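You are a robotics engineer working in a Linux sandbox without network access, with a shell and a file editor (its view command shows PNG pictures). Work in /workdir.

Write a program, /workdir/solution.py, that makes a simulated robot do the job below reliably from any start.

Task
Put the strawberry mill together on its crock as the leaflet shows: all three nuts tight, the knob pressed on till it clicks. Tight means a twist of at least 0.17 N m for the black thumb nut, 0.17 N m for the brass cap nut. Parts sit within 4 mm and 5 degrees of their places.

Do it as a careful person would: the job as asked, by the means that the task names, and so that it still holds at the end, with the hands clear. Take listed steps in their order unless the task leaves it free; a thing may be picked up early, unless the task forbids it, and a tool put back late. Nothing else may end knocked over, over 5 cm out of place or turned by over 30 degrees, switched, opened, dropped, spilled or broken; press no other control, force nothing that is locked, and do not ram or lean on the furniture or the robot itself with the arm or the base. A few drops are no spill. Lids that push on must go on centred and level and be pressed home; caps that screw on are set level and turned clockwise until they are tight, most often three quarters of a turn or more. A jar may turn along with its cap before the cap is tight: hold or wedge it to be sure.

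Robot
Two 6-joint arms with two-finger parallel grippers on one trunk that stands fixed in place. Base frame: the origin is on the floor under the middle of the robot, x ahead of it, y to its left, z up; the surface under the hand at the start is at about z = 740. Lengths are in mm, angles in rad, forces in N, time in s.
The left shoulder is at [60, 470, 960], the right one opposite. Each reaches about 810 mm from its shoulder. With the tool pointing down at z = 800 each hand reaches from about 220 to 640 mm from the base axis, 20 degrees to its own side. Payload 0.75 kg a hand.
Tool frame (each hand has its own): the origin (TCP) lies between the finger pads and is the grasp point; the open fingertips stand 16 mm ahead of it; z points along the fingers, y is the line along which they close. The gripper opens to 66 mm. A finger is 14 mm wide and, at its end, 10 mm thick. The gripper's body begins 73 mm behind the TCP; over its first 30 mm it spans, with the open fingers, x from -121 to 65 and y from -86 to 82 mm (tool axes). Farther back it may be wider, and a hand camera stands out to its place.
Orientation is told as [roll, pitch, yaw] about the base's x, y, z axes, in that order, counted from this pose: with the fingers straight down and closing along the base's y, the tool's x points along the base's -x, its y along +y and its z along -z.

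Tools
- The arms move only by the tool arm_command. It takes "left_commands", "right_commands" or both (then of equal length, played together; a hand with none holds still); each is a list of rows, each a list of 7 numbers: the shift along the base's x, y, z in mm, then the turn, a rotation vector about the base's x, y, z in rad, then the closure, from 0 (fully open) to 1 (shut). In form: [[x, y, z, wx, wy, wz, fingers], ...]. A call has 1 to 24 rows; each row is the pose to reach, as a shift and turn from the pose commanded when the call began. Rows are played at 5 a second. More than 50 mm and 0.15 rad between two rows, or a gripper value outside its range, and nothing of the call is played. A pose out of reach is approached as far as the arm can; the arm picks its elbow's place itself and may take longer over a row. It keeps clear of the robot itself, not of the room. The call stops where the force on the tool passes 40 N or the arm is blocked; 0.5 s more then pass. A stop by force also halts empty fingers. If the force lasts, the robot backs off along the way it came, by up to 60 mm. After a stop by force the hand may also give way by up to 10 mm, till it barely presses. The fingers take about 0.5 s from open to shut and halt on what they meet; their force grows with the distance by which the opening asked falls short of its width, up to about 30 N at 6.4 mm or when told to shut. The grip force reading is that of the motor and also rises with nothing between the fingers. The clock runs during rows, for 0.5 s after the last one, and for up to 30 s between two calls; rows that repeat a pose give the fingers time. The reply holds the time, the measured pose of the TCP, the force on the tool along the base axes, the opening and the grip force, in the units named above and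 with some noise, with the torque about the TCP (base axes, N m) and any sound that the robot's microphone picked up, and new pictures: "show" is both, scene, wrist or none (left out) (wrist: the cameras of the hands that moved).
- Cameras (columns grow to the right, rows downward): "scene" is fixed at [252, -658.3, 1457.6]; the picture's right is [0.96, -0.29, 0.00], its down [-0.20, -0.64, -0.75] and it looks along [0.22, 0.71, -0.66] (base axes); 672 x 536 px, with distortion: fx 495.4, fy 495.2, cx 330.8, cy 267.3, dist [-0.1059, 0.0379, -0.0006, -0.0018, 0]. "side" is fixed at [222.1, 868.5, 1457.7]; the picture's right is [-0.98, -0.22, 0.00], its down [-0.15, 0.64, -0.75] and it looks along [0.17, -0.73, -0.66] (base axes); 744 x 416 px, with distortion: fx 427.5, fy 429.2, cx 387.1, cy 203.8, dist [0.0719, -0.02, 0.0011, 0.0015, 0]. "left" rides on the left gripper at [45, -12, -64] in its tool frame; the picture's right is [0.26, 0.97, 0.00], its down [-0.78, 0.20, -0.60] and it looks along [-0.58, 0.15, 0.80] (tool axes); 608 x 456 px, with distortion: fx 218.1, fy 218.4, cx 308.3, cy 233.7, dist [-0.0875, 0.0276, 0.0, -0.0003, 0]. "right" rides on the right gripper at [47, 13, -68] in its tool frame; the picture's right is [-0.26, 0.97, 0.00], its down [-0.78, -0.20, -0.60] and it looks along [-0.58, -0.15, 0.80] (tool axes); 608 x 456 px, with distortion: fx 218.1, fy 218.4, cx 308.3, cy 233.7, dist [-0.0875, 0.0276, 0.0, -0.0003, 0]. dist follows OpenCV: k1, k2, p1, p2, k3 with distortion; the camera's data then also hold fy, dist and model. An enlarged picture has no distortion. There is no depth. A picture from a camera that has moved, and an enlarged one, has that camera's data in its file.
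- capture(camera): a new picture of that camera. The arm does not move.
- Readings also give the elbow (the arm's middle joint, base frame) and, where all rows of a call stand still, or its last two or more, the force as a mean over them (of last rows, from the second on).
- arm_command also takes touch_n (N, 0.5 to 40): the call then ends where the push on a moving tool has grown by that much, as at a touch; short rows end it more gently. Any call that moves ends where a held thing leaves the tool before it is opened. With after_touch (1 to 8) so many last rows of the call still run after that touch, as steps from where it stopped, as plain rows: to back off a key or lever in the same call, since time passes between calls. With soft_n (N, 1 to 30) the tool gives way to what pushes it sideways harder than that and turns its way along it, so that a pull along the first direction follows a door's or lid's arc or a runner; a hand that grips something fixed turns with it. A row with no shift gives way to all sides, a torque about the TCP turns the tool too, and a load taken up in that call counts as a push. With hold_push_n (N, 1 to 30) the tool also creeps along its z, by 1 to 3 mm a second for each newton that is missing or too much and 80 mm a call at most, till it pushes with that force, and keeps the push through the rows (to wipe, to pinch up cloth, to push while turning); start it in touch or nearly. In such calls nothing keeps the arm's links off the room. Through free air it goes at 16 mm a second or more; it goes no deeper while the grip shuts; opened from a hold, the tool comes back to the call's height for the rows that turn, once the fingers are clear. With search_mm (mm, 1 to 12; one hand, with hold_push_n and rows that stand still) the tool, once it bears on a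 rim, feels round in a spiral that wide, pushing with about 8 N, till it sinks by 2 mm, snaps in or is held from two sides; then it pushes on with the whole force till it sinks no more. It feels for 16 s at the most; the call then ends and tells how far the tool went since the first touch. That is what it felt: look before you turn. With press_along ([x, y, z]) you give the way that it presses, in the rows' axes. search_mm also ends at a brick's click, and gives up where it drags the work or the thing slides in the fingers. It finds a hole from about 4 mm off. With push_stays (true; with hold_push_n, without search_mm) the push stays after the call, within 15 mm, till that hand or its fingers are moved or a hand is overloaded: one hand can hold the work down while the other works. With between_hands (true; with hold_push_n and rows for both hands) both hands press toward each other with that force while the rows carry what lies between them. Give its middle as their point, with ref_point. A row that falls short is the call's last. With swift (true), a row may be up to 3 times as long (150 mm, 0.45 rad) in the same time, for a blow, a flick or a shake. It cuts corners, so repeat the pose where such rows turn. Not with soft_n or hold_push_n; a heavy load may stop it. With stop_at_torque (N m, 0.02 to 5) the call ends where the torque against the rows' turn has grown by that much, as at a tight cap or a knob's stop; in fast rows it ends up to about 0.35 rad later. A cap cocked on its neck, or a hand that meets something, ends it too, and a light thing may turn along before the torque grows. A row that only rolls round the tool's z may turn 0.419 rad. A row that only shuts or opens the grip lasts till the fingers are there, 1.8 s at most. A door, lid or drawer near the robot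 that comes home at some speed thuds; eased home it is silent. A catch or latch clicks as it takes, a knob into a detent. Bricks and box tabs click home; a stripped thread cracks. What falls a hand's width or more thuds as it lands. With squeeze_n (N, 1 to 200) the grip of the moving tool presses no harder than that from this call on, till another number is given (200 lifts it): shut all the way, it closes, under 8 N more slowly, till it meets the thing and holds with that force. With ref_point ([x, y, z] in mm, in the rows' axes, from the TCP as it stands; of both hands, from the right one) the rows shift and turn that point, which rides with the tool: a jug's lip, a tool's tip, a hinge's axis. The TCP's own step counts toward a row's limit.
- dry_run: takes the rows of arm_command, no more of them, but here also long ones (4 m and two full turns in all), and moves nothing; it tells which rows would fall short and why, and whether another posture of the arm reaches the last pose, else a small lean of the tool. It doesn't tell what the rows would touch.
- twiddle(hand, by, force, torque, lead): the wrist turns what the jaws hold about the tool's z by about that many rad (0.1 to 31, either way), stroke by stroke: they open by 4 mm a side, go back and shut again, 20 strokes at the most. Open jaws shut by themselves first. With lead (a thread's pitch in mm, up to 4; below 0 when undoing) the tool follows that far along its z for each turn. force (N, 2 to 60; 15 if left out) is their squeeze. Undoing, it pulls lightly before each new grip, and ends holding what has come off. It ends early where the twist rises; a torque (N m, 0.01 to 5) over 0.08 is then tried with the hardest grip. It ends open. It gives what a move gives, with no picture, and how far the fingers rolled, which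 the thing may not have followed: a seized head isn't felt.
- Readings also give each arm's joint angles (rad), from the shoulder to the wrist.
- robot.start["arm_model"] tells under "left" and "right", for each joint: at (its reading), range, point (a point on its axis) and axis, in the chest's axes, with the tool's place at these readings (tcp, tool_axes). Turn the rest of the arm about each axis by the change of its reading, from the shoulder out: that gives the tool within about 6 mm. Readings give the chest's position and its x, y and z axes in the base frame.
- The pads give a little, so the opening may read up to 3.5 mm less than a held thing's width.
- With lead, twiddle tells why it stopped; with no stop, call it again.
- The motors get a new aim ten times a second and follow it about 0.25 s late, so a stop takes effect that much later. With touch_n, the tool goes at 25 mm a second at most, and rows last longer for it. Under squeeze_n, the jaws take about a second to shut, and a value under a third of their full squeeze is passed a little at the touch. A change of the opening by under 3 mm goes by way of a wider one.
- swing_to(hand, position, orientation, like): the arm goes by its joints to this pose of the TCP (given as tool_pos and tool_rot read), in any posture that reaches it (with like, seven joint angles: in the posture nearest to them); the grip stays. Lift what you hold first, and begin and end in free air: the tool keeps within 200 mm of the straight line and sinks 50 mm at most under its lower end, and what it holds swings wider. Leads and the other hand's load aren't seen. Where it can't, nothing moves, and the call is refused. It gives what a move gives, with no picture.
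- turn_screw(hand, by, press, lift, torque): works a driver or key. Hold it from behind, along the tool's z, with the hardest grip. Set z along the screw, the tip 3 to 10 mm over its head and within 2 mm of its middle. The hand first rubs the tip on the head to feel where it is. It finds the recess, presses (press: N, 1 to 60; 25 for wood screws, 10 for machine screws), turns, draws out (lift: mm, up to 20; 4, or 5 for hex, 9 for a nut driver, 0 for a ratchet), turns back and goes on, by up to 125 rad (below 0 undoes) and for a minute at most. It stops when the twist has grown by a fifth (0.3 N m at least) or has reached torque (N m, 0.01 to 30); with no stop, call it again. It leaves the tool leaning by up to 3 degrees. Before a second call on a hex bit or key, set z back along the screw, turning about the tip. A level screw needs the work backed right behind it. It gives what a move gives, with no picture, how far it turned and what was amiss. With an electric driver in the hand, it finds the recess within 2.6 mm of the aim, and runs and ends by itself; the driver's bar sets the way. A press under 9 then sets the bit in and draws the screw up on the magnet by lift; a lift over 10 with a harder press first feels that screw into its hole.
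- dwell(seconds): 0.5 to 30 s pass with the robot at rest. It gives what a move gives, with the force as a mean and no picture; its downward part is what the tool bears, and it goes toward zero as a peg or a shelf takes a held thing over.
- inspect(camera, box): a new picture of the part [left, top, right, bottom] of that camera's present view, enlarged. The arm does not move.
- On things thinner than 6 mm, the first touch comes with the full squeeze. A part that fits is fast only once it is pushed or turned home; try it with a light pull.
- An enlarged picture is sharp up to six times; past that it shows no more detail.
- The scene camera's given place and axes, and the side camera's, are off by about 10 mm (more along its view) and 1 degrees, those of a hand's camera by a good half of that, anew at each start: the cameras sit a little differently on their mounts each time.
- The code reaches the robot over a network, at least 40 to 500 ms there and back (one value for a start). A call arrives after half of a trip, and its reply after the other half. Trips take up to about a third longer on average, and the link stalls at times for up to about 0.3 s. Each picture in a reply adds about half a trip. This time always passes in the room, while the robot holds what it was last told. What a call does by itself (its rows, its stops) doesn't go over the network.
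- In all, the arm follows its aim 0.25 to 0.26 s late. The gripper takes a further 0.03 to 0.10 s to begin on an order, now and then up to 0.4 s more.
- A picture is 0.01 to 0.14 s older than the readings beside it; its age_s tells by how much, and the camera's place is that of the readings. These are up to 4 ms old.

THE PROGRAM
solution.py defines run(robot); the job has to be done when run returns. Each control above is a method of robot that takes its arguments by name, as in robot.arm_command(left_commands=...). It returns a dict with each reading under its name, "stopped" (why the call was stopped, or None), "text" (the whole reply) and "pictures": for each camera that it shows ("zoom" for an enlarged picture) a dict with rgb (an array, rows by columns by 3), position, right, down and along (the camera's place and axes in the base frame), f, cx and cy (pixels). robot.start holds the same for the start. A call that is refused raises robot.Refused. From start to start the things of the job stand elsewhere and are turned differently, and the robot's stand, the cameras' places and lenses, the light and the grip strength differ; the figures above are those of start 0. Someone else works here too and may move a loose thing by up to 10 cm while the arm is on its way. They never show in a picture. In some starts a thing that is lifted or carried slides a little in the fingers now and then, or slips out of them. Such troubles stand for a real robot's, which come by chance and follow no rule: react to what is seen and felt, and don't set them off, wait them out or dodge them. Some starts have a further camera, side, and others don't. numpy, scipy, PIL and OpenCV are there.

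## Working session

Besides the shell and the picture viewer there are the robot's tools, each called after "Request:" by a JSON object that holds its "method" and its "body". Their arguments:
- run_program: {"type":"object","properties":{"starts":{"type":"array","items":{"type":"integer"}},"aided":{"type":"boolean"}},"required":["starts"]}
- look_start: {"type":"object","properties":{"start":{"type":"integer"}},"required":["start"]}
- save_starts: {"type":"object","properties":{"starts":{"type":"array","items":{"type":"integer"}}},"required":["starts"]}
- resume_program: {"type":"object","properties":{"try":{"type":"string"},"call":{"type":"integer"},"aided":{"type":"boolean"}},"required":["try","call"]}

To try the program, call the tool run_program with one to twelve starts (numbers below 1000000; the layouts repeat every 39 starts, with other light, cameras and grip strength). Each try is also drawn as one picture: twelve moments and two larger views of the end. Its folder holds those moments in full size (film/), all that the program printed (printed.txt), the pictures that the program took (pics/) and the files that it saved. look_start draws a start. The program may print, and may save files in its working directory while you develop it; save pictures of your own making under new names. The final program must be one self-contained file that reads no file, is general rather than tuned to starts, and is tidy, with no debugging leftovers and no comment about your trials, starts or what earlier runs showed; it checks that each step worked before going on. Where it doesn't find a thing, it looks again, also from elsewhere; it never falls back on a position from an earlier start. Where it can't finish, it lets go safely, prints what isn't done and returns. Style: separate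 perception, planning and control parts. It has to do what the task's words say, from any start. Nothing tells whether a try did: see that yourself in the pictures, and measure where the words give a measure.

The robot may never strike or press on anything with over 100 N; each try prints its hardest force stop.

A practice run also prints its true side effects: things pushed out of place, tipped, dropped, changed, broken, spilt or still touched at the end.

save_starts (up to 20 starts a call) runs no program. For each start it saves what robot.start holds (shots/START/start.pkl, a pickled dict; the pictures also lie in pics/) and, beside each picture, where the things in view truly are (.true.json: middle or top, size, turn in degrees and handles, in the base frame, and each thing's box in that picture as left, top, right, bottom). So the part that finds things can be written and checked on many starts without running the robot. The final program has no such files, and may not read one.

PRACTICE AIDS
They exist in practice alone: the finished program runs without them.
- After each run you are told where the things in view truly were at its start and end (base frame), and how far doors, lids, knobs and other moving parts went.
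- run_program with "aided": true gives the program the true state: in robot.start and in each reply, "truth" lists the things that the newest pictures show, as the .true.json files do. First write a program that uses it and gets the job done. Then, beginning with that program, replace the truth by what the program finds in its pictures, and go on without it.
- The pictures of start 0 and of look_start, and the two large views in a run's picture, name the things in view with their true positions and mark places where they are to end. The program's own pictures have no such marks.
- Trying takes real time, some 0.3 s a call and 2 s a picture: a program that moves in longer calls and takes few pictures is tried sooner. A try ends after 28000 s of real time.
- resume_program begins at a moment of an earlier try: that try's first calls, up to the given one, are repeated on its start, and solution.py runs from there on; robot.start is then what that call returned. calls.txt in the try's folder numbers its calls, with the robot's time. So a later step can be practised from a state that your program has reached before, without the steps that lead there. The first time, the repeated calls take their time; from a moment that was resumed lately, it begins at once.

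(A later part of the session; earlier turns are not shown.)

```bash
cd /workdir && sed -n 1,140p solution.py && grep -nE "^(def|class) |^    def " solution.py
```

```text
"""Assemble the strawberry mill on its crock.

The leaflet's order is: hopper, sieve, paddle, bar, the two thumb nuts, crank,
cap nut, knob.

The file's parts, in their order:
  geometry     poses and turns
  shapes       edge and solid models of the parts, the trays and the fingers
  perception   maps of the table, and fits of the models to the hands' pictures
  kinematics   the arms' joints, and their errors as learnt from pictures
  planning     grasps, free places and ways through the room
  control      moves that allow for soft and sticking joints
  skills       moving, looking and holding; finding things; putting parts on; making them fast
  the job      the steps in their order, and recovery from setbacks

Lengths are in mm, angles in rad.  A pose is a 4 x 4 matrix; a part's frame has
its origin in the middle of its underside and z up.
"""
import collections
import contextlib
import copy
import functools
import itertools

import cv2
import numpy as np
from scipy import ndimage
from scipy.spatial import ConvexHull, cKDTree
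from scipy.spatial.transform import Rotation

# =============================================================================
# Geometry
# =============================================================================

DEG = np.pi / 180
UP = np.array([0.0, 0.0, 1.0])
FINGERS_DOWN = np.diag([-1.0, 1.0, -1.0])


def unit(v):
    v = np.asarray(v, float)
    return v / np.maximum(np.linalg.norm(v, axis=-1, keepdims=True), 1e-9)


def norm(v):
    return float(np.linalg.norm(v))


def wrap(angle, period=2 * np.pi):
    return (angle + period / 2) % period - period / 2


def turn(vector):
    """Rotation matrix of a rotation vector."""
    return cv2.Rodrigues(np.asarray(vector, float))[0]


def turn_of(matrix):
    """Rotation vector of a rotation matrix."""
    return Rotation.from_matrix(matrix[:3, :3]).as_rotvec()


def about_z(angle):
    return turn([0, 0, angle])


def turn_between(a, b):
    """The smallest rotation that takes direction a to direction b."""
    a, b = unit(a), unit(b)
    axis = np.cross(a, b)
    return turn(unit(axis) * np.arctan2(norm(axis), a @ b))


def pose(position=(0, 0, 0), rotation=None):
    result = np.eye(4)
    result[:3, 3] = position
    if rotation is not None:
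        result[:3, :3] = rotation
    return result


def standing(x, y, z, yaw=0.0):
    return pose((x, y, z), about_z(yaw))


def inverse(frame):
    return pose(-frame[:3, :3].T @ frame[:3, 3], frame[:3, :3].T)


def carry(frame, points):
    """Points given in a frame, expressed in that frame's parent."""
    return np.asarray(points, float) @ frame[:3, :3].T + frame[:3, 3]


def shifted(frame, by):
    return pose(frame[:3, 3] + by, frame[:3, :3])


def turned_about(frame, point, rotation):
    return pose(point + rotation @ (frame[:3, 3] - point), rotation @ frame[:3, :3])


def move_about(centre, vector):
    """The move made of a shift and a turn about centre."""
    rotation = turn(vector[3:])
    return pose(centre + vector[:3] - rotation @ centre, rotation)


def difference(frame, goal, centre):
    """The shift and the turn about centre that take a frame to its goal."""
    move = goal @ inverse(frame)
    return np.r_[carry(move, centre) - centre, turn_of(move)]


def yaw_of(frame):
    return float(np.arctan2(frame[1, 0], frame[0, 0]))


def tilt_of(frame):
    return float(np.arccos(np.clip(frame[2, 2], -1, 1)))


def heading(angle):
    return np.array([np.cos(angle), np.sin(angle), 0.0])


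def bearing(vector):
    return float(np.arctan2(vector[1], vector[0]))


def interpolated(at, marks, rows):
    return np.array([np.interp(at, marks, column) for column in rows.T])


def skew(v):
    return np.array([[0, -v[2], v[1]], [v[2], 0, -v[0]], [-v[1], v[0], 0]])


# =============================================================================
# The parts' shapes
40:def unit(v):
45:def norm(v):
49:def wrap(angle, period=2 * np.pi):
53:def turn(vector):
58:def turn_of(matrix):
63:def about_z(angle):
67:def turn_between(a, b):
74:def pose(position=(0, 0, 0), rotation=None):
82:def standing(x, y, z, yaw=0.0):
86:def inverse(frame):
90:def carry(frame, points):
95:def shifted(frame, by):
99:def turned_about(frame, point, rotation):
103:def move_about(centre, vector):
109:def difference(frame, goal, centre):
115:def yaw_of(frame):
119:def tilt_of(frame):
123:def heading(angle):
127:def bearing(vector):
131:def interpolated(at, marks, rows):
135:def skew(v):
151:def cue_vectors(cues):
156:class Shape:
162:    def __init__(self, spacing, period=0.0):
173:    def middle(self):
176:    def _line(self, a, b, weight, cue, least=1):
181:    def ring(self, radius, z, cue=PLAIN, weight=1.0, at=(0, 0), skip=None):
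189:    def path(self, corners, cue=PLAIN, weight=1.0):
194:    def outline(self, corners, z, cue=PLAIN, weight=1.0, closed=True):
197:    def wall(self, r0, z0, r1, z1, cue=PLAIN, weight=1.0, at=(0, 0)):
201:    def lathe(self, profile, at=(0, 0)):
210:    def rod(self, radius, z0, z1, at=(0, 0)):
213:    def prism(self, corners, z0, z1, holes=()):
224:    def hull(self, corners):
233:    def pin(self, radius, z0, z1, chamfer, weight=1.0, at=(0, 0)):
240:    def edges_from(self, eye, up):
253:    def grid(self):
268:    def surface(self):
277:    def cloud(self, spacing):
283:    def contains(self, points):
288:    def hides(self, points, eye):
306:def within(polygon, x, y):
319:def rectangle(x0, x1, y0, y1):
323:def arc(radius, start, end, count, at=(0, 0)):
327:def hexagon(across_flats, phase=0.0):
331:def crock_shape():
350:def hopper_shape():
366:def sieve_shape():
375:def paddle_shape():
399:def bar_shape():
412:def nut_shape():
422:def drum_shape(radius, height, cue):
433:def crank_shape():
463:def peg_shape(radius, height, chamfer):
469:def tray_shape(depth, rests):
482:def leaflet_shape():
489:def finger_shape(side):
517:def fingers_at(tool, gap):
525:class Picture:
528:    def __init__(self, data, frame=None):
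540:    def eye(self):
543:    def project(self, points):
557:    def rays(self, pixels):
565:    def shows(self, pixels, margin=2):
568:    def pixels_per_mm(self, point):
571:    def tones(self, blur):
578:    def sample(self, image, pixels):
583:class Body:
586:    def __init__(self, shape, frame):
589:    def hides(self, points, eye):
593:    def distances(self, points, most):
602:    def moved(self, move):
606:    def middle(self):
610:def visible_edges(picture, bodies, blockers=(), limit=500):
625:def thinned(rows, limit):
629:def pixel_normals(picture, edges):
635:def edge_jacobian(picture, edges, centre):
643:def vagueness(picture, bodies, blockers):
654:def agreement(change, cues):
659:def edges_across(picture, pixels, normals, cues, reach, blur, most=6):
680:class EdgeEvidence:
683:    def __init__(self, picture, bodies, blockers, centre, reach_mm, limit):
696:    def pull(self, move, spread_mm):
705:class Fit:
708:    def __init__(self, move, score, count, information, centre):
713:def refine(views, bodies, centre, prior, reach, finest=0.15, limit=400, start=None):
747:def loosely(shift, tilt, yaw=None, axis=UP):
756:class EdgeMaps:
759:    def __init__(self, picture, shrink, span):
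770:    def windows(self, cue, direction):
784:def spaced(limit, step, period=None):
793:class Doubt:
799:    def __init__(self, shift, depth=3.0, tilt=0.4 * DEG, yaw=3 * DEG, pivot=None, overturned=False):
803:    def axes(self, body):
806:    def period(self, body):
810:def trial_moves(picture, bodies, blockers, centre, doubt, size, grain):
828:def search(picture, trials, centre, reach, grain, keep):
851:def locate(picture, bodies, blockers, doubt):
892:def inside(edges, points):
897:def ramp(value, low, high):
901:def opened(mask, size):
906:def colour_shares(picture):
927:def finger_mask(pictures):
933:def silhouette(picture, body):
943:class TopView:
948:    def __init__(self, pictures):
951:    def share(self, colour, height, known=()):
964:    def patches(self, colour, height, least_area):
972:    def best_match(self, signs, probes, places, yaws):
981:    def table(self):
992:    def clutter(self, known):
998:    def trays(self):
1013:    def leaflet(self, known):
1021:    def candidates(self, name, known, table, lift=0.0):
1053:class Chain:
1056:    def __init__(self, model, chest):
1066:    def forward(self, joints):
1076:    def jacobian(self, joints, centre):
1080:    def allows(self, joints, margin=0.0):
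1083:    def solve(self, goal, joints):
1094:    def posture(self, goal):
1116:class Calibration:
1126:    def __init__(self, chain):
1132:    def note_mount(self, read_tool, told_camera):
1138:    def mount(self):
1142:    def loads(self, joints):
1148:    def bend(self, joints):
1151:    def tool(self, joints):
1154:    def joints_for(self, tool, near=None):
1163:    def sensitivity(self, joints, centre):
1172:def find_mount(calibration, pictures, gap):
1201:def blurred(information, shift, angle):
1207:class Sighting:
1210:    def __init__(self, calibration, label, height, frame, fit):
1218:    def frame(self):
1222:def adjust(sightings):
1281:class World:
1284:    def __init__(self):
1289:    def put(self, name, frame):
1292:    def frame(self, name):
1295:    def others(self, *names):
1298:    def support(self, point):
1303:    def grounded(self, name, frame):
1309:    def floor_plan(self, *without):
1315:    def move(self, names, move):
1319:    def clearance(self, cloud, without=(), most=20.0):
1331:def box_cloud(low, high, spacing):
1337:def with_radius(points, radius):
1341:def finger_cloud(side):
1354:def placed(frame, cloud):
1358:def hand_cloud(gap):
1362:def sweep_cloud(opening, width):
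1369:def forearm_cloud(arm, joints):
1374:def part_cloud(name):
1379:def pointing(yaw, lean, sway=0.0):
1384:class Grasp:
1387:    def __init__(self, centre, yaw, lean, width, bite, cost=0.0, pad=2.5):
1394:def grasps_of(name):
1419:def overturned_grasps(frame):
1433:def rolled(frame, angle):
1440:def strain(arm, joints):
1447:class Station:
1450:    def __init__(self, arm, tool, above, opening, room, cost):
1455:class Transfer:
1458:    def __init__(self, name, grasp, pick, place, goal):
1463:def within_reach(arm, tool, allowance=10):
1467:def leg(arm, start, end):
1488:class Planner:
1491:    def __init__(self, world, arms):
1495:    def station(self, arm, name, frame, grasp, rise=None, without=()):
1529:    def transfer(self, name, start, goals, rise, lean=ANY_LEAN, limit=np.inf, arms=None, grasps=None):
1551:    def finger_room(self, name):
1561:    def way_out(self, name):
1586:    def neighbours(self, name, fixed):
1593:    def nearest(self, point):
1596:    def spots(self, name, arms, avoid):
1617:    def relay(self, name, goals, rise, lean, limit=np.inf):
1637:    def next_leg(self, name, goals, rise, lean):
1648:    def aside(self, name, taker, avoid):
1660:    def turn_over(self, name):
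1690:    def resting_place(self, arm, avoid):
1702:    def awkwardness(self, places, yaws, steps):
1722:    def workplace(self, steps, mill, clear_of=None):
1757:    def drag(self, goal, mill):
1773:    def bar_hold(self):
1781:    def crank_turn(self, arm, axis_frame):
1792:    def route(self, arm, goal):
1838:    def viewpoint(self, arm, point, distance=170.0, lean=10 * DEG, sway=0.0, roll=0.0):
1848:    def vantage(self, arm, bodies, blockers):
1869:class Setback(Exception):
1881:class Friction:
1886:    def __init__(self):
1891:    def forget(self):
1895:    def learn(self, last_leg, travel):
1910:class Link:
1913:    def __init__(self, robot):
1918:    def call(self, control, **arguments):
1929:class Arm:
1932:    def __init__(self, link, side):
1949:    def reading(self, name):
1953:    def read_tool(self):
1958:    def tool(self):
1962:    def gap(self):
1966:    def load(self):
1971:    def roll(self):
1976:    def twist(self):
1980:    def take_readings(self, read_tool=None):
1987:    def lens_at(self, tool):
1992:    def photograph(self, points=None):
2008:    def send(self, changes, free=True, step=40.0, sweep=0.135, **options):
2043:    def follow(self, waypoints, force=None, **options):
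2054:    def line(self, goal, start=None):
2067:    def glide(self, goal, **options):
2071:    def settle(self, goal, point=(0, 0, 12.0), within=0.4, height=1.5, tries=8):
2092:    def lead_for(self, force):
2096:    def ease(self):
2100:    def roll_by(self, angle, **options):
2107:    def roll_to(self, angle, **options):
2110:    def swing(self, joints):
2121:    def set_gap(self, gap, **options):
2135:def levelled(name, frame):
2142:def way_up(seat):
2147:class Workshop:
2150:    def __init__(self, robot):
2159:    def other(self, arm):
2162:    def travel(self, arm, goal):
2172:    def park(self, arm):
2182:    def sight(self, arm, bodies, doubt, blockers=(), picture=None):
2195:    def in_view(self, arm, *without):
2200:    def lose(self, name, trouble='is not where it was'):
2205:    def mill_in_view(self, arm):
2210:    def look_at_mill(self, arm, doubt):
2226:    def glance_at_mill(self, arm):
2233:    def approach(self, name, grasp, station):
2257:    def close_in(self, name, grasp, station):
2267:    def pick(self, transfer):
2274:    def check_grip(self, arm, doubt):
2290:    def height(self, arm, seat):
2294:    def hover(self, arm, seat, height, within):
2297:    def lower(self, arm, seat, force=3.0, step=5.0, depth=6.0):
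2316:    def set_down(self, arm, goal, opening):
2322:    def land(self, arm, goal, opening):
2331:    def release(self, arm, opening, frame):
2338:    def withdraw(self, arm):
2351:    def put_away(self, arm):
2367:    def shift(self, transfer):
2372:    def shove(self, arm, way, share, down=0.0):
2383:    def nudge(self, plan):
2396:    def drag(self, plan):
2430:class Scout(Workshop):
2433:    def __init__(self, robot):
2438:    def survey(self, stations):
2450:    def top_view(self, pictures):
2456:    def usable(self, arm):
2460:    def map_fixtures(self, pictures):
2468:    def view_from(self, arm, point, distance, lean=0, sway=0, roll=0):
2476:    def sight_overturned(self, arm, upright, fit):
2486:    def examine(self, arm, name, place):
2520:    def searches(self, name, arm):
2538:    def find(self, name, arm=None, rounds=4):
2555:    def calibrate(self):
2591:    def explore(self):
2607:class Seat:
2610:    def __init__(self, base, offset, turns, lean, rise, align, play, force, slack):
2635:class Fitter(Scout):
2638:    def __init__(self, robot):
2642:    def seats(self, name):
2647:    def seat_for(self, name, frame):
2652:    def arrange(self, clear_of=None):
2669:    def free(self, name):
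2680:    def make_room(self, name):
2694:    def turn_up(self, name):
2711:    def fetch(self, name):
2734:    def sight_point(self, arm, body, point, doubt, blockers):
2749:    def look_at_paddle(self, arm, yaw_doubt=4 * DEG):
2756:    def centre_paddle(self, *along):
2761:    def find_flats(self):
2771:    def line_up_on_pin(self, arm, name, goal):
2788:    def line_up(self, arm, name):
2808:    def catches(self, arm, goal, height):
2819:    def insert(self, arm, name):
2838:    def put_on(self, name):
2860:    def sight_sieve_pin(self, arm, frame):
2867:    def offset_on_mill(self, arm, name):
2883:    def check_bar_turn(self, arm):
2892:    def check_seated(self, arm, name):
2912:    def find_on_mill(self, name):
2949:class Fastener(Fitter):
2952:    def over(self, arm, name, height):
2957:    def above_seat(self, name):
2960:    def reach_for(self, name):
2971:    def take(self, arm, name, roll):
2988:    def let_go(self, arm, name):
2993:    def wring(self, arm, end):
3005:    def stroke(self, arm, end, pace):
3020:    def screw_down(self, arm, name, low=-ROLL_LIMIT, high=ROLL_LIMIT):
3033:    def look_at_crank(self, arm):
3048:    def point_crank(self, arm, yaw, follows):
3064:    def hold_crank(self, arm):
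3083:    def tighten_cap(self, arm):
3098:    def press_knob(self, arm):
3110:    def fasten(self, arm, name):
3127:    def way_to_middle(self, arm):
3140:    def centre_hopper(self):
3164:class Assembly(Fastener):
3167:    def __init__(self, robot):
3171:    def find_lost(self, name):
3182:    def step(self, name):
3197:    def make_safe(self):
3209:    def build(self):
3228:    def touch_up(self):
3234:    def stand_down(self):
3245:def run(robot):
```

```bash
cd /workdir && cat src/80_fitting.py
```

```text
# =============================================================================
# Putting parts on the mill
# =============================================================================

class Seat:
    """Where a part belongs, and how it gets there."""

    def __init__(self, base, offset, turns, lean, rise, align, play, force, slack):
        self.base, self.offset = base, offset   # the part that it sits on, and its place on that part
        self.turns = turns                      # in how many turns it fits
        self.lean = lean                        # how far the hand that brings it may lean
        self.rise, self.align = rise, align     # the heights at which it arrives and at which it is lined up
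        self.play = play                        # how far off it may be and still go in
        self.force, self.slack = force, slack   # the push that takes it home, and how high it may then stand


SEATS = {'hopper': Seat('crock', (0, 0, 60), 2, ANY_LEAN, 60, 10, 1.5, 3, 3.0),
         'sieve': Seat('hopper', (0, 0, 3), 24, 25 * DEG, 62, 8, 1.5, 3, 3.0),
         'paddle': Seat('sieve', (0, 0, 3), 24, 25 * DEG, 62, 21, 1.3, 3, 3.5),
         'bar': Seat('hopper', (0, 0, 48.6), 2, ANY_LEAN, 36, 25, 0.9, 8, 3.0),
         'nut': Seat('hopper', (STUD_X, 0, 54.6), 24, 0, 45, 11, 1.0, 3, 6.0),
         'second nut': Seat('hopper', (-STUD_X, 0, 54.6), 24, 0, 45, 11, 1.0, 3, 6.0),
         'crank': Seat('paddle', (0, 0, 52), 6, ANY_LEAN, 28, 11, 0.6, 2, 3.0),
         'cap': Seat('paddle', (0, 0, 60), 24, 0, 42, 11, 1.0, 3, 6.0),
         'knob': Seat('crank', (CRANK_ARM, 0, 8), 24, 0, 62, 22, 1.0, 3, 14.0)}
# Where to try in turn to get a part in, in units of its play; before some tries the hand looks anew.
PECKS = [size * heading(k * 144 * DEG + size) for k, size in enumerate([0] * 3 + [1] * 5 + [0] + [1.7] * 5)]
NEW_LOOKS = (0, 2, 8)
ROLL_LIMIT = 2.8
BINDING = 0.15          # the rise in torque at which a turn stops, in N m


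class Fitter(Scout):
    """Fetches parts and sets them in their places."""

    def __init__(self, robot):
        super().__init__(robot)
        self.undone = list(SEATS)

    def seats(self, name):
        seat = SEATS[name]
        base = self.world.frame(seat.base)
        return [base @ standing(*seat.offset, 2 * np.pi * k / seat.turns) for k in range(seat.turns)]

    def seat_for(self, name, frame):
        """Of the part's seats, the one that is turned most like a pose."""
        best = max(self.seats(name), key=lambda seat: seat[:3, 0] @ frame[:3, 0])
        return best @ standing(0, 0, 0, yaw_of(inverse(best) @ frame)) if SEATS[name].turns > 6 else best

    def arrange(self, clear_of=None):
        """Drag the crock to where an upright hand reaches all its threads, or else out of a part's way."""
        for _ in range(4):
            plan = self.planner.workplace(self.undone, self.mill, clear_of)
            if plan is None:
                return
            goal, in_the_way = plan
            way = np.linspace(self.world.frame('crock')[:3, 3], goal[:3, 3], 10)
            for name in in_the_way:
                transfer = self.planner.aside(name, self.planner.nearest(goal[:3, 3]), way)
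                if transfer:
                    self.shift(transfer)
            hold = self.planner.drag(goal, self.mill)
            if hold is None:
                raise Setback('the crock cannot be taken by an ear')
            self.drag(hold)

    def free(self, name):
        """Drag the mill away from a part that it hems in, and move that part into the open; True if it was moved."""
        before = self.world.frame('crock')[:3, 3]
        self.arrange(name)
        way = np.linspace(before, self.world.frame('crock')[:3, 3], 10)
        transfer = self.planner.aside(name, self.planner.nearest(before), way)
        if transfer:
            self.shift(transfer)
        self.arrange()
        return transfer is not None

    def make_room(self, name):
        """Slide a part out of its corner, or take a neighbour away from it; False if neither can be done."""
        plan = self.planner.way_out(name)
        if plan:
            self.nudge(plan)
            return True
        avoid = [self.world.frame(other)[:3, 3] for other in (name, 'crock')]
        for other in self.planner.neighbours(name, self.mill):
            transfer = self.planner.aside(other, self.planner.nearest(avoid[1]), avoid)
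            if transfer:
                self.shift(transfer)
                return True
        return False

    def turn_up(self, name):
        """Turn a part that lies overturned till its upper side is up."""
        for _ in range(4):
            if not SHAPES[name].overturned or tilt_of(self.world.frame(name)) < OVERTURNED:
                return
            transfer = self.planner.turn_over(name)
            if transfer:
                arm, goal = transfer.arm, transfer.goal
                log('turn over', arm.side, transfer.cost, transfer.grasp.lean / DEG, transfer.grasp.width, tilt_of(goal) / DEG, goal[:3, 3])  #dev
                self.pick(transfer)
                self.travel(arm, shifted(goal, SET_DOWN_RISE * UP) @ inverse(arm.grip))
                self.land(arm, goal, transfer.place.opening)
                if not self.examine(arm, name, self.world.things[name].middle):
                    self.lose(name)
            elif not (self.make_room(name) or self.free(name)):
                break
        self.lose(name, 'lies overturned')

    def fetch(self, name):
        """Bring a part over its seat; give the last transfer."""
        seat = SEATS[name]
        self.turn_up(name)
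        for _ in range(4):
            if self.planner.finger_room(name) >= SCANT_ROOM or not self.make_room(name):
                break
        for _ in range(4):
            seats = self.seats(name)
            transfer = self.planner.next_leg(name, seats, seat.rise, seat.lean)
            if not transfer:
                if not (self.free(name) or self.make_room(name)):
                    break
            elif any(transfer.goal is goal for goal in seats):
                log('fetch', name, transfer.arm.side, transfer.cost, transfer.grasp.lean / DEG, transfer.pick.opening, transfer.place.opening)  #dev
                self.pick(transfer)
                self.travel(transfer.arm, shifted(transfer.goal, seat.rise * UP) @ inverse(transfer.arm.grip))
                return transfer
            else:
                self.shift(transfer)
        for other in self.planner.neighbours(name, self.mill):
            self.missing[other] = self.world.frame(other)[:3, 3]
        self.lose(name, 'lies where no hand can take it')

    def sight_point(self, arm, body, point, doubt, blockers):
        """Where a point of a body truly is, from two pictures taken with the hand rolled round."""
        information, push = np.diag(np.array([8, 8, 1.5]) ** -2.0), np.zeros(3)
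        for roll in (-0.3, ROLL_LIMIT):
            arm.roll_to(roll)
            fit = self.sight(arm, [body], doubt, [Body(SHAPES[arm.held], arm.load), *blockers])
            if fit.score > 0.35:
                found = carry(fit.move, point)
                ray = unit(found - fit.picture.eye)
                across = (np.eye(3) - np.outer(ray, ray)) / 0.25 ** 2
                information, push = information + across, push + across @ (found - point)
        if not push.any():
            raise Setback(f'the place for the {arm.held} is not to be seen')
        log('sighted', np.linalg.solve(information, push))  #dev
        return point + np.linalg.solve(information, push)

    def look_at_paddle(self, arm, yaw_doubt=4 * DEG):
        """See how the paddle is turned, and where its shaft stands as seen from here."""
        doubt = Doubt(4, 0.8, 0.4 * DEG, yaw_doubt)
        fit = self.sight(arm, [self.world.things['paddle']], doubt, self.in_view(arm, 'paddle'))
        if fit.score > POOR_FIT:
            self.world.move(['paddle'], fit.move)

    def centre_paddle(self, *along):
        """Forget where the paddle was seen from nearby: the bar holds it in the middle of the hopper."""
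        middle = carry(self.world.frame('hopper'), np.add(SEATS['sieve'].offset, SEATS['paddle'].offset))
        self.world.move(['paddle', *along], pose(middle - self.world.frame('paddle')[:3, 3]))

    def find_flats(self):
        """See how the paddle's hexagon is turned before the crank comes to hide it."""
        shaft = carry(self.world.frame('paddle'), SEATS['crank'].offset)
        arm = self.planner.nearest(shaft)
        arm.set_gap(FULL_GAP)
        if self.view_from(arm, shaft, 85, 5):
            self.look_at_mill(arm, Doubt(10, 5, 1 * DEG, 3 * DEG))
            self.centre_paddle()
            self.look_at_paddle(arm, np.pi)
            log('flats', yaw_of(self.world.frame('paddle')) / DEG, truths(['paddle']))  #dev

    def line_up_on_pin(self, arm, name, goal):
        """Hold a nut or the knob just over its pin; give the seat under the pin as it is seen."""
        things = self.world.things
        if name == 'knob':
            tip = carry(goal, (0, 0, 18))
            seen = self.sight_point(arm, things['crank'], tip, Doubt(5, 2, 1 * DEG, 6 * DEG), [things['cap']])
        else:
            peg = Body(SHAPES['thread' if name == 'cap' else 'stud'], goal)
            tip, seen = peg.middle, self.sight_point(arm, peg, peg.middle, Doubt(5, 1), [])
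        goal = standing(*(goal[:3, 3] + seen - tip), yaw_of(arm.load))
        self.check_grip(arm, SLIGHT_SLIDE)
        self.hover(arm, goal, SEATS[name].align + 1, 1)
        self.check_grip(arm, SLIGHT_SLIDE)
        if name in SCREWS and (norm(arm.grip[:2, 3]) > 2.5 or norm(arm.grip[:2, 2]) > 4.5 * DEG):
            raise Setback(f'the {name} sits askew in the fingers')
        return goal

    def line_up(self, arm, name):
        """Hold a part just over its seat; give the seat."""
        seat = SEATS[name]
        self.check_grip(arm, SLIDE)
        self.look_at_mill(arm, Doubt(10, 5, 1 * DEG, 3 * DEG))
        goal = self.seat_for(name, arm.load)
        self.hover(arm, goal, seat.rise, 2)
        if name in UPRIGHT:
            return self.line_up_on_pin(arm, name, goal)
        if name == 'crank':
            self.centre_paddle()
            self.look_at_paddle(arm)
        self.hover(arm, self.seat_for(name, arm.load), seat.align + (8 if name == 'crank' else 4), 1)
        self.check_grip(arm, SLIGHT_SLIDE)
        if name == 'crank':
            self.look_at_paddle(arm)
        else:
            self.glance_at_mill(arm)
        return self.seat_for(name, arm.load)

    def catches(self, arm, goal, height):
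        """Give a nut its first turn; True if it has taken the thread.  If not, the turn is undone."""
        start = arm.roll
        arm.roll_to(-ROLL_LIMIT, stop_at_torque=BINDING)
        now, aside = self.height(arm, goal), norm((arm.load - goal)[:2, 3])
        log('first turn', height, now, err(arm, goal))  #dev
        if aside < 4.2 and (0.6 < height - now < 3.3 or 1 < now < SEATS[arm.held].slack):
            return True
        arm.ease()
        arm.roll_to(start + 0.1)
        return False

    def insert(self, arm, name):
        """Get the held part into its place; give the seat."""
        seat, goal, height = SEATS[name], None, None
        for count, peck in enumerate(PECKS[::2] if name in SCREWS else PECKS):
            if count in NEW_LOOKS or name in SCREWS:
                if count:
                    arm.glide(shifted(arm.tool, (seat.rise - self.height(arm, goal)) * UP), step=12)
                goal, height = self.line_up(arm, name), seat.align
            aim = shifted(goal, seat.play * peck)
            self.hover(arm, aim, height, 0.5 if seat.play > 1 else 0.3)
            height = self.lower(arm, aim, seat.force, 4.0)
            log('lowered', name, height)  #dev
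            if self.catches(arm, goal, height) if name in SCREWS else height < seat.slack:
                return goal
            arm.ease()
            if height > seat.align + 12:
                break
            height += 3.5
        raise Setback(f'the {name} does not go in')

    def put_on(self, name):
        """Fetch a part and set it in its place; give the arm.  The fingers stay shut on a nut or the knob."""
        if name == 'crank':
            self.find_flats()
        transfer = self.fetch(name)
        arm = transfer.arm
        goal = self.insert(arm, name)
        if name in UPRIGHT:
            self.world.put(name, arm.load)
            arm.held = None
        else:
            if name in ('sieve', 'paddle'):
                # They have more play than the bar's holes allow for, so they are let go in the very middle.
                arm.ease()
                self.hover(arm, goal, self.height(arm, goal) + 2.2, 0.3)
            self.release(arm, transfer.place.opening, self.seats(name)[0] if name == 'hopper' else goal)
            if name == 'crank':
                self.centre_paddle(name)
            self.check_seated(arm, name)
        self.mill.append(name)
        return arm

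    def sight_sieve_pin(self, arm, frame):
        """Find the pin of a sieve that is taken to have some pose; the fit's move is a mere shift."""
        pin = Body(SHAPES['sieve pin'], frame @ pose((0, 0, 3)))
        fit = self.sight(arm, [pin], Doubt(5, 0.5), self.in_view(arm))
        fit.move = pose(carry(fit.move, pin.middle) - pin.middle)
        return fit

    def offset_on_mill(self, arm, name):
        """Where a part is seen from here, in the frame of its seat; None if it is not seen."""
        world, base = self.world, 'hopper' if 'hopper' in self.mill else 'crock'
        blockers = self.in_view(arm, base) + [world.things[name]]
        around = self.sight(arm, [world.things[base]], Doubt(8, 5, 1 * DEG, 5 * DEG), blockers)
        if around.score > POOR_FIT:
            world.move(self.mill + [name], around.move)
        goal = world.frame(name)
        if name == 'sieve':
            fit = self.sight_sieve_pin(arm, goal)
        else:
            doubt = Doubt(6, 6, 5 * DEG, (30 if name in ('paddle', 'crank') else 4) * DEG)
            fit = self.sight(arm, [world.things[name]], doubt, self.in_view(arm), around.picture)
        off = inverse(goal) @ fit.move @ goal
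        log('seated', name, around.score, fit.score, off[:3, 3], tilt_of(off) / DEG, yaw_of(off) / DEG, truths([name]))  #dev
        return off if fit.score > POOR_FIT else None

    def check_bar_turn(self, arm):
        """The bar hides the hopper's ears, so the crock's ears must tell whether it lies over the studs."""
        blockers = self.in_view(arm, 'crock') + [self.world.things['bar']]
        fit = self.sight(arm, [self.world.things['crock']], Doubt(5, 2, 0.5 * DEG, 25 * DEG), blockers)
        turned = wrap(yaw_of(fit.move @ self.world.frame('crock')) - yaw_of(self.world.frame('bar')), np.pi)
        log('bar turn', fit.score, turned / DEG)  #dev
        if fit.score > GOOD_FIT - 0.08 and abs(turned) > 7 * DEG:
            self.world.move(self.mill, fit.move)
            raise Setback('the bar lies beside the studs')

    def check_seated(self, arm, name):
        """Look whether a part sits as it should on the mill.  The crank hangs a little till its cap is on."""
        world, off = self.world, None
        if name in ('hopper', 'bar', 'crank'):
            arm.set_gap(FULL_GAP)
        for distance, lean, roll in ((95, 5, 0), (110, 10, 70)):
            self.view_from(arm, carry(world.frame('crock'), (0, 0, 110)), distance, lean, roll=roll)
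            if name == 'bar':
                self.check_bar_turn(arm)
            off = self.offset_on_mill(arm, name)
            if (off is not None and norm(off[:2, 3]) < 3.8 and abs(off[2, 3]) < 4.5
                    and tilt_of(off) < (11 if name == 'crank' else 4) * DEG):
                shift = off[:2, 3] * (name in ('hopper', 'sieve'))
                world.put(name, world.frame(name) @ standing(*shift, 0, yaw_of(off) * (name != 'bar')))
                return
        if off is None:
            self.lose(name)
        world.put(name, world.frame(name) @ off)
        raise Setback(f'the {name} does not sit right')

    def find_on_mill(self, name):
        """Look for a part that was lost over its seat.  A nut or the knob that is on its pin joins the mill."""
        world, guess = self.world, self.seats(name)[0] @ pose((0, 0, 6))
        arm, part = self.planner.nearest(guess[:3, 3]), Body(SHAPES[name], guess)
        world.things.pop(name, None)
        arm.set_gap(FULL_GAP)
        if not self.view_from(arm, part.middle, 130, 5):
            return False
        fit = self.sight(arm, [part], Doubt(20, 12, 20 * DEG, np.pi), self.in_view(arm))
        if fit.score < GOOD_FIT:
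            return False
        # The floor of the empty hopper has much the same outline as the sieve, but no pin.
        if name == 'sieve' and self.sight_sieve_pin(arm, fit.move @ guess).score < POOR_FIT / 2:
            return False
        world.put(name, levelled(name, fit.move @ guess))
        bodies, blockers = self.mill_in_view(arm)
        around = self.sight(arm, bodies, Doubt(12, 5, 1 * DEG, 5 * DEG), blockers + [world.things[name]])
        if around.score > POOR_FIT:
            world.move(self.mill, around.move)
        off = (inverse(self.seats(name)[0]) @ world.frame(name))[:3, 3]
        if name in UPRIGHT and norm(off[:2]) < 3.5 and off[2] < SEATS[name].slack + 3:
            self.mill.append(name)
        for found in (name, 'crock'):
            self.missing.pop(found, None)
        return True
```

```bash
cd /workdir && cat src/85_fastening.py src/90_job.py
```

```text
# =============================================================================
# Making parts fast
# =============================================================================

TIGHT = 0.26            # the twist that is aimed at, in N m
LEAST_TWIST = 0.19      # what will do where the fingers slip before that
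NUT_OPENING = 39.0
NUT_WIDTH = 17.0        # the least opening that the fingers read on a nut or the knob


class Fastener(Fitter):
    """Screws the nuts down and presses the knob on."""

    def over(self, arm, name, height):
        """The upright tool pose with the fingertips this high over a part's foot."""
        upright = turn_between(arm.tool[:3, 2], -UP) @ arm.tool[:3, :3]
        return pose(self.world.frame(name)[:3, 3] + (height + TIP) * UP, upright)

    def above_seat(self, name):
        return self.world.frame(name)[2, 3] - self.seats(name)[0][2, 3]

    def reach_for(self, name):
        """Bring an open hand over a nut or the knob that is already on its pin; give the arm."""
        place = self.world.frame(name)[:3, 3]
        arm = self.planner.nearest(place)
        self.park(self.other(arm))
        arm.set_gap(NUT_OPENING)
        self.travel(arm, pose(place + 75 * UP, pointing(bearing(place - arm.shoulder), 0)))
        self.look_at_mill(arm, Doubt(14, 5, 1 * DEG, 6 * DEG))
        arm.settle(self.over(arm, name, 20 + 16 * (name == 'knob')), within=1.5, height=2)
        return arm

    def take(self, arm, name, roll):
        """Roll the open hand to an angle and shut it on a nut or the knob that is on its pin."""
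        arm.roll_to(roll, **FAST)
        for doubt in (Doubt(6, 3, 1 * DEG), Doubt(18, 6, 1 * DEG)):
            fit = self.sight(arm, [self.world.things[name]], doubt)
            if fit.score > GOOD_FIT - 0.1:
                break
        else:
            self.mill.remove(name)
            self.lose(name)
        self.world.put(name, levelled(name, fit.move @ self.world.frame(name)))
        log('nut at', (self.world.frame(name)[:3, 3] - self.seats(name)[0][:3, 3]).round(1), [t[1:] for t in truths([name.split()[-1]]) if t[4][1] > 800])  #dev
        arm.settle(self.over(arm, name, 12 if name == 'knob' else 6), within=1, height=1.5)
        arm.set_gap(0)
        if arm.gap < NUT_WIDTH:
            raise Setback(f'the fingers missed the {name}')
        arm.follow([arm.joints], force=-3 * UP, free=False, step=8)

    def let_go(self, arm, name):
        arm.ease()
        arm.set_gap(NUT_OPENING)
        arm.glide(self.over(arm, name, 8))

    def wring(self, arm, end):
        """Turn a nut that binds on by small steps, up to a roll angle; give the twist if it proves tight."""
        twists = []
        while arm.roll > end and (len(twists) < 3 or twists[-1] > 0.1):
            arm.roll_by(-0.03)
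            twists.append(arm.twist)
            log('nudge', arm.roll, arm.twist, arm.reading('ft_torque')[2])  #dev
            if len(twists) > 1 and min(twists[-2:]) > TIGHT:
                return min(twists[-2:])
            if len(twists) == 10:
                return np.median(twists[-6:]) if np.median(twists[-6:]) > LEAST_TWIST else None
        return None

    def stroke(self, arm, end, pace):
        """Turn a nut clockwise, as far as a roll angle; give the twist if it got tight.

        Slow strokes go in short legs, so that a tight nut cannot take the crock far round with it.
        """
        legs = 1 if pace is FAST else int((arm.roll - end) / 0.6) + 1
        for aim in np.linspace(arm.roll, end, legs + 1)[1:]:
            ran_free = arm.roll_to(aim, stop_at_torque=BINDING, **pace)
            log('stroke', pace is FAST, ran_free, arm.roll, arm.twist, arm.reading('ft_torque')[2])  #dev
            if arm.gap < NUT_WIDTH:
                break
            twist = (not ran_free or arm.twist > BINDING) and self.wring(arm, end - 0.15)
            if twist:
                return twist
        return None

    def screw_down(self, arm, name, low=-ROLL_LIMIT, high=ROLL_LIMIT):
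        """Turn a nut stroke by stroke till it is tight.  The hand starts and ends open round it."""
        for _ in range(int(70 / (high - low))):
            self.take(arm, name, high)
            twist = self.stroke(arm, low, FAST if name != 'cap' and self.above_seat(name) > 2.8 else SLOW)
            self.let_go(arm, name)
            if twist and self.above_seat(name) > 4:
                raise Setback(f'the {name} binds high on its thread')
            if twist:
                print(f'The {name} is tight: it bore a twist of {twist:.2f} N m.')
                return
        raise Setback(f'the {name} does not get tight')

    def look_at_crank(self, arm):
        """See which way the crank points; give how far it has turned since it was last seen."""
        world = self.world
        shaft = world.frame('cap')[:3, 3]
        crank = Body(SHAPES['crank'], standing(*shaft[:2], self.seats('crank')[0][2, 3], yaw_of(world.frame('crank'))))
        for roll in (ROLL_LIMIT, 0.5, -1.8):
            arm.roll_to(roll, **FAST)
            fit = self.sight(arm, [crank], Doubt(3, 2, 3 * DEG, np.pi, crank.frame[:3, 3]), [world.things['cap']])
            if fit.score > POOR_FIT:
                turned = wrap(yaw_of(fit.move @ crank.frame) - yaw_of(world.frame('crank')))
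                for name in ('paddle', 'crank'):
                    world.put(name, world.frame(name) @ standing(0, 0, 0, turned))
                log('crank', fit.score, yaw_of(world.frame('crank')) / DEG, truths(['crank', 'cap']))  #dev
                return turned
        raise Setback('the crank is not to be seen')

    def point_crank(self, arm, yaw, follows):
        """Turn the cap clockwise till the crank, which goes along once the cap is down, points a certain way."""
        lost = 0.0
        for count in range(16):
            turned = abs(self.look_at_crank(arm))
            lost = lost + 8 * DEG if count and follows and turned < 3 * DEG else 0.0
            follows = follows or turned > 25 * DEG
            need = (yaw_of(self.world.frame('crank')) - yaw) % (2 * np.pi)
            if follows and abs(wrap(need)) < 7 * DEG:
                return
            self.take(arm, 'cap', ROLL_LIMIT)
            end = max(arm.roll - need - lost, -ROLL_LIMIT) if follows else -ROLL_LIMIT
            arm.roll_to(end, stop_at_torque=BINDING, **FAST if not follows and self.above_seat('cap') > 2 else {})
            self.let_go(arm, 'cap')
        raise Setback('the crank does not turn along with its cap')

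    def hold_crank(self, arm):
        """Take the crank's end from the side."""
        crank, other = self.world.things['crank'], self.other(arm)
        joints = arm.calibration.joints_for(shifted(crank.frame @ CRANK_HOLD.tool @ pose((0, 0, -100)), 40 * UP))
        if joints is None:
            raise Setback('the other hand cannot reach the crank')
        arm.set_gap(50)
        arm.swing(arm.joints * (1, 1, 1, 0, 0, 1) - (0, 0, 0, 0, 0.4, 0))
        arm.follow([joints])
        for back, up, doubt in ((60, 22, Doubt(6, 3, 1.5 * DEG, 3 * DEG)), (25, 6, Doubt(3, 2, 1 * DEG, 2 * DEG))):
            arm.settle(shifted(crank.frame @ CRANK_HOLD.tool @ pose((0, 0, -back)), up * UP), within=2, height=2)
            fit = self.sight(arm, [crank], doubt, self.in_view(arm, 'crank') + fingers_at(other.tool, other.gap))
            if fit.score > POOR_FIT:
                crank = crank.moved(fit.move)
        arm.settle(crank.frame @ CRANK_HOLD.tool, within=2, height=1.5)
        arm.set_gap(0)
        log('holding', arm.gap)  #dev
        if abs(arm.gap - CRANK_HOLD.width) > 4:
            raise Setback('the other hand missed the crank')

    def tighten_cap(self, arm):
        """Screw the cap down while the other hand holds the crank; then turn the crank over the bar."""
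        holder = self.other(arm)
        yaw = self.planner.crank_turn(holder, self.world.frame('crank'))
        self.point_crank(arm, yaw, False)
        facing = wrap(arm.roll + yaw - bearing(arm.tool[:3, 0]))
        middle = np.clip(facing, -ROLL_LIMIT, ROLL_LIMIT)
        arm.roll_to(middle, **FAST)
        self.hold_crank(holder)
        self.screw_down(arm, 'cap', max(facing - 1.75, -ROLL_LIMIT), min(facing + 1.75, ROLL_LIMIT))
        arm.roll_to(middle, **FAST)
        self.withdraw(holder)
        bar = self.world.frame('bar')
        self.point_crank(arm, yaw_of(bar) + np.pi * (bar[:3, 0] @ (arm.shoulder - bar[:3, 3]) < 0), True)

    def press_knob(self, arm):
        """Push the knob, which is in the fingers, down its pin till it clicks."""
        over_pin = arm.tool
        for force in (6, 10, 14, 18, 22, 26, 30):
            if self.link.clicked:
                break
            arm.glide(pose((*over_pin[:2, 3], arm.tool[2, 3]), over_pin[:3, :3]), force=-force * UP, free=False, step=8)
            log('push', force, arm.tool[2, 3] - over_pin[2, 3], arm.reading('contact_force').round(), truths(['knob', 'crank']))  #dev
        self.world.move(['knob'], pose(arm.tool[:3, 3] - over_pin[:3, 3]))
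        if not self.link.clicked:
            raise Setback('the knob did not click')
        print('The knob has clicked home.')

    def fasten(self, arm, name):
        """Make a nut or the knob fast.  The hand is over it or, just after putting it on, shut on it."""
        if name == 'knob':
            if arm.closure < 1:
                self.take(arm, name, arm.roll)
            self.press_knob(arm)
        else:
            if arm.closure == 1:
                self.let_go(arm, name)
            if name == 'cap':
                self.tighten_cap(arm)
            else:
                self.screw_down(arm, name)
        self.withdraw(arm)
        if name != 'knob' and self.view_from(arm, self.world.things['bar'].middle, 130, 5):
            self.look_at_mill(arm, Doubt(14, 5, 1 * DEG, 8 * DEG))

    def way_to_middle(self, arm):
        """The shift along the bar that would take the hopper to the middle of the crock, as seen from above."""
        arm.set_gap(FULL_GAP)
        self.view_from(arm, self.world.things['bar'].middle, 130, 5)
        self.look_at_mill(arm, Doubt(14, 5, 1 * DEG, 8 * DEG))
        hopper = self.world.frame('hopper')
        crock = Body(SHAPES['crock'], hopper @ inverse(pose(SEATS['hopper'].offset)))
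        fit = self.sight(arm, [crock], Doubt(5, 0.5, 0.2 * DEG, 2 * DEG), self.in_view(arm, 'crock'))
        if fit.score < POOR_FIT:
            raise Setback('the crock is not to be seen under the hopper')
        self.world.put('crock', fit.move @ crock.frame)
        log('off middle', (carry(fit.move, crock.middle) - crock.middle) @ hopper[:3, :3], truths(['crock', 'hopper', 'cap']))  #dev
        return hopper[:3, 0] * (hopper[:3, 0] @ (carry(fit.move, crock.middle) - crock.middle))

    def centre_hopper(self):
        """Screwing pushes the hopper to an end of its play in the crock, and the shaft leans towards the crank.

        Where the two add up, slide the hopper back by the bar.
        """
        arm = self.planner.nearest(self.world.frame('bar')[:3, 3])
        for _ in range(3):
            way = self.way_to_middle(arm)
            hold = way @ self.world.frame('crank')[:3, 0] < -0.9 and self.planner.bar_hold()
            if not hold:
                return
            arm = hold[1].arm
            self.close_in('bar', *hold)
            self.shove(arm, way, 0.8)
            self.withdraw(arm)


# =============================================================================
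# The job
# =============================================================================

MOST_SETBACKS = 10      # for one step


class Assembly(Fastener):
    """The leaflet's steps in their order, and what to do when one goes wrong."""

    def __init__(self, robot):
        super().__init__(robot)
        self.explored = False

    def find_lost(self, name):
        """Search for all that is missing; the crock and the part for this step must turn up."""
        if name in self.missing and norm(self.missing[name] - self.seats(name)[0][:3, 3]) < 130:
            self.find_on_mill(name)
        if 'crock' in self.missing and not self.find('crock'):
            raise Setback('the crock is not to be found')
        for other in [lost for lost in self.missing if lost != name]:
            self.find(other, rounds=1)
        if (name in self.missing or name not in self.world.things) and not (self.find(name) or self.find_on_mill(name)):
            raise Setback(f'the {name} is not to be found')

    def step(self, name):
        self.find_lost(name)
        if name in self.mill:
            arm = self.reach_for(name)
        else:
            crock = self.world.frame('crock')
            ill_placed = name == 'hopper' or self.planner.awkwardness(crock[:2, 3], yaw_of(crock), [name]) > 3.5
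            if ill_placed and self.world.frame(name)[2, 3] < TABLE + 40:
                self.arrange()
            self.link.clicked = False
            arm = self.put_on(name)
        if name in UPRIGHT:
            self.fasten(arm, name)
        self.undone.remove(name)
        snapshot(self, name[:3])  #dev

    def make_safe(self):
        """Leave both hands empty and clear of the work."""
        for arm in sorted(self.arms, key=lambda arm: arm.joints[4] < 0):
            if arm.held == 'knob' and self.link.clicked:
                self.world.put('knob', arm.load)
                self.mill.append('knob')
                arm.held = None
            if arm.held:
                self.put_away(arm)
            if not arm.held:
                self.withdraw(arm)

    def build(self):
        setbacks, troubled = collections.Counter(), False
        while self.undone and setbacks[self.undone[0]] < MOST_SETBACKS:
            name = self.undone[0]
            try:
                if troubled:
                    self.make_safe()
                if not self.explored:
                    self.explore()
                    self.explored = True
                    snapshot(self, 'map')  #dev
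                self.step(name)
                troubled = False
            except Exception as setback:
                print(f'A setback on the way to the {name}: {setback}.')
                log('SETBACK', name, setback, '' if isinstance(setback, Setback) else traceback.format_exc())  #dev
                self.planner.shunned += [self.latest] if self.latest else []
                self.latest = None
                setbacks[name] += 1
                troubled = True

    def touch_up(self):
        try:
            self.centre_hopper()
        except Exception as setback:
            print(f'The hopper is left as it sits in the crock: {setback}.')

    def stand_down(self):
        """Take the hands out of the way, and tell what is not done."""
        if self.undone:
            print(f'The mill is not finished. Not in place or not fast: {", ".join(self.undone)}.')
            self.make_safe()
        for arm in self.arms:
            with contextlib.suppress(Setback):
                self.park(arm)


def run(robot):
    job = Assembly(robot)
    job.build()
    if not job.undone:
        job.touch_up()
    job.stand_down()
```

```bash
cd /workdir && sed -n 1,130p src/15_parts.py; cat dev/build.sh; cat dev/off.py
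```

```text
def crock_shape():
    s = Shape(1.5, np.pi)
    s.ring(69, 105, COOL, skip=lambda x, y: abs(y) < 22)
    s.ring(62.8, 105, -BRIGHT)
    s.wall(69, 8, 69, 100, weight=0.5)
    s.lathe([(0, 0), (63, 0), (69, 6), (69, 105), (65.9, 106), (62.8, 105), (62.8, 6), (0, 6)])
    ridge = [(14.35, 106), (17.35, 110.6), (21.9, 110.5)]
    for k in (1, -1):
        s.path([(k * 101.9, -k * 19, 102.8), (k * 101.9, k * 19, 102.8)], COOL, 2)
        s.prism(rectangle(k * 64, k * 101.5, -20.6, 20.6), 94, 104.5)
        for j in (1, -1):
            for y, z in ridge:
                s.path([(k * 76.5, j * y, z), (k * 99.5, j * y, z)], weight=2)
            for x in (76, 99.9):
                s.path([(k * x, j * y, z) for y, z in ridge], weight=2)
            s.hull([(k * x, j * y, z) for x in (76, 99.9) for y, z in ridge + [(14.5, 104), (19, 104)]])
    return s


def hopper_shape():
    s = Shape(1.5, np.pi)
    s.ring(68, 49, COOL, skip=lambda x, y: abs(y) < 15)
    s.ring(57.7, 49, -COOL)
    s.ring(46.65, 2.9, COOL)
    s.ring(36.8, 2.9, -COOL)
    s.ring(68, 45.2, weight=0.3, skip=lambda x, y: abs(y) < 15)
    s.lathe([(36.8, 0), (48.7, 0), (60.5, 45.2), (68, 45.2), (68, 49), (57.7, 49), (46.65, 2.9), (36.8, 2.9)])
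    for k in (1, -1):
        s.outline([(k * 66.5, -k * 13.3), (k * 99.8, -k * 13.3), (k * 99.8, k * 13.3), (k * 66.5, k * 13.3)],
                  48.6, COOL, closed=False)
        s.prism(rectangle(k * 63, k * 99.8, -13.3, 13.3), 45.2, 48.6)
        s.pin(3, 48.6, 62.8, 0.9, at=(k * STUD_X, 0))
    return s


def sieve_shape():
    s = Shape(0.8)
    s.ring(44.8, 3, COOL)
    s.ring(44.8, 0, weight=0.3)
    s.rod(44.8, 0, 3)
    s.pin(6, 3, 21, 1.8)
    return s


def paddle_shape():
    s = Shape(0.7, np.pi)
    s.ring(10.3, 24)
    s.wall(10.3, 6, 10.3, 24, weight=0.5)
    s.rod(10.3, 0, 24)
    s.wall(6, 24, 6, 52)
    s.ring(6, 52, weight=0.5)
    s.rod(6, 0, 52)
    corners = hexagon(9.6, -30 * DEG)
    s.outline(corners, 60)
    s.prism(corners, 51, 60)
    for x, y in corners:
        s.path([(x, y, 52), (x, y, 60)])
    s.pin(2.85, 60, 67, 0.8)
    for start in (0, np.pi):
        rim = np.c_[arc(42, start, start + 120.5 * DEG, 13), np.linspace(3, 19, 13)]
        hub = rim * (0.25, 0.25, 1)
        s.path([hub[0], *rim, hub[-1]], DARK)
        for k in range(0, 12, 2):
            patch = np.vstack([rim[k:k + 3], hub[k:k + 3]])
            s.hull(np.vstack([patch - (0, 0, 0.5), patch - (0, 0, 3)]))
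    return s


def bar_shape():
    s = Shape(1.0, np.pi)
    holes = [(0, 0, 6.95), (STUD_X, 0, 3.95), (-STUD_X, 0, 3.95)]
    for z, weight in ((6, 1.0), (0, 0.6)):
        for k in (1, -1):
            s.outline([(-k * 100, -k * 12.9), (k * 100, -k * 12.9)], z, RED, 0.4 * weight, closed=False)
            s.outline([(k * 100, -k * 12.9), (k * 100, k * 12.9)], z, RED, 1.5 * weight, closed=False)
        for x, y, radius in holes:
            s.ring(radius, z, -RED, 1.5, at=(x, y))
    s.prism(rectangle(-100, 100, -13, 13), 0, 6, holes)
    return s


def nut_shape():
    s = Shape(0.5)
    s.ring(12.1, 14, COOL)
    s.ring(3.25, 14, DARK)
    s.wall(12.4, 4.4, 12.4, 13.5, DARK)
    s.ring(12.4, 4.4, DARK, 0.5)
    s.lathe([(0, 0), (8, 0), (8, 4.4), (12.4, 4.4), (12.4, 14), (0, 14)])
    return s


def drum_shape(radius, height, cue):
    """A plain upright cylinder with a chamfered top."""
    s = Shape(0.5)
    s.ring(radius - 1.2, height)
    s.ring(radius, height - 1.2, cue, 0.6)
    s.wall(radius, 0.5, radius, height - 1.2, cue)
    s.ring(radius, 0.5, cue, 0.5)
    s.lathe([(0, 0), (radius, 0), (radius, height - 1.2), (radius - 1.2, height), (0, height)])
    return s


def crank_shape():
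    """The origin lies in the hexagon hole, and x points to the pin.

    The steel mirrors the wood in all faces but the one that is up, so other edges show when it is overturned.
    """
    s = Shape(0.6, 2 * np.pi)
    half = arc(8.1, 0, 88.6 * DEG, 5, (58.0, 1.1)) + arc(5.25, 88.6 * DEG, np.pi, 5, (-5.9, 5.6))
    corners = half + [(x, -y) for x, y in half[::-1]]
    s.outline(corners, 8, COOL)
    s.outline(corners, 0, weight=0.3)
    s.outline(hexagon(10.35, 30 * DEG), 8, -COOL)
    s.prism(corners, 0, 8, [(0, 0, 5.4)])
    s.pin(4.0, 8, 26, 1.7, at=(CRANK_ARM, 0))
    for side in (1, -1, 0):
        lying = Shape(0.6)
        if side:
            ridge = [(x, side * y) for x, y in half[2:8]]
            strip = [(x, y, 8) for x, y in ridge] + [(x, y, 0) for x, y in ridge[::-1]]
            lying.path((strip + strip[:1])[::-side], COOL)
            for z in (0, 8):
                lying.outline([(x, -y) for x, y in ridge], z, weight=0.2, closed=False)
                lying.outline(hexagon(10.35, 30 * DEG), z, weight=0.7)
        else:
            lying.outline(corners[::-1], 0, COOL)
            lying.outline(hexagon(10.35, 30 * DEG)[::-1], 0, -COOL, 2)
        lying.pin(4.0, 8, 26, 1.7, 2.5, at=(CRANK_ARM, 0))
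#!/bin/bash
# build.sh [dev driver ...]: without drivers, the final program (lines marked #dev are left out)
cd /workdir
if [ $# = 0 ]; then cat src/*.py | grep -v '#dev$' > solution.py; else cat src/*.py "$@" > solution.py; fi
python -m py_compile solution.py && wc -l solution.py
# offline: load a checkpoint without a robot
import os,glob; os.makedirs('/tmp/off',exist_ok=True); os.chdir('/tmp/off')
exec(open('/workdir/dev/lib.py').read()); exec(open('/workdir/dev/harness.py').read())
def offline(run,tag,cls=None):
    run=os.path.basename(glob.glob(f'/workdir/runs/{run}*')[0])
    class R: start={}; Refused=RuntimeError
    return begin(R,cls or Assembly,(run,tag))
```

```bash
cd /workdir && for s in 135 136; do echo "== $s"; cat runs/058_start$s/printed.txt | cut -c1-260 | tail -70; done
```

```text
== 135
A setback on the way to the hopper: the crock is not where it was.
A setback on the way to the hopper: the hopper is not where it was.
The nut is tight: it bore a twist of 0.31 N m.
The second nut is tight: it bore a twist of 0.36 N m.
A setback on the way to the cap: the crank does not turn along with its cap.
The cap is tight: it bore a twist of 0.24 N m.
The knob has clicked home.
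== 136
A setback on the way to the sieve: the sieve slipped out of the fingers.
The nut is tight: it bore a twist of 0.43 N m.
The second nut is tight: it bore a twist of 0.32 N m.
The cap is tight: it bore a twist of 0.40 N m.
The knob has clicked home.
```

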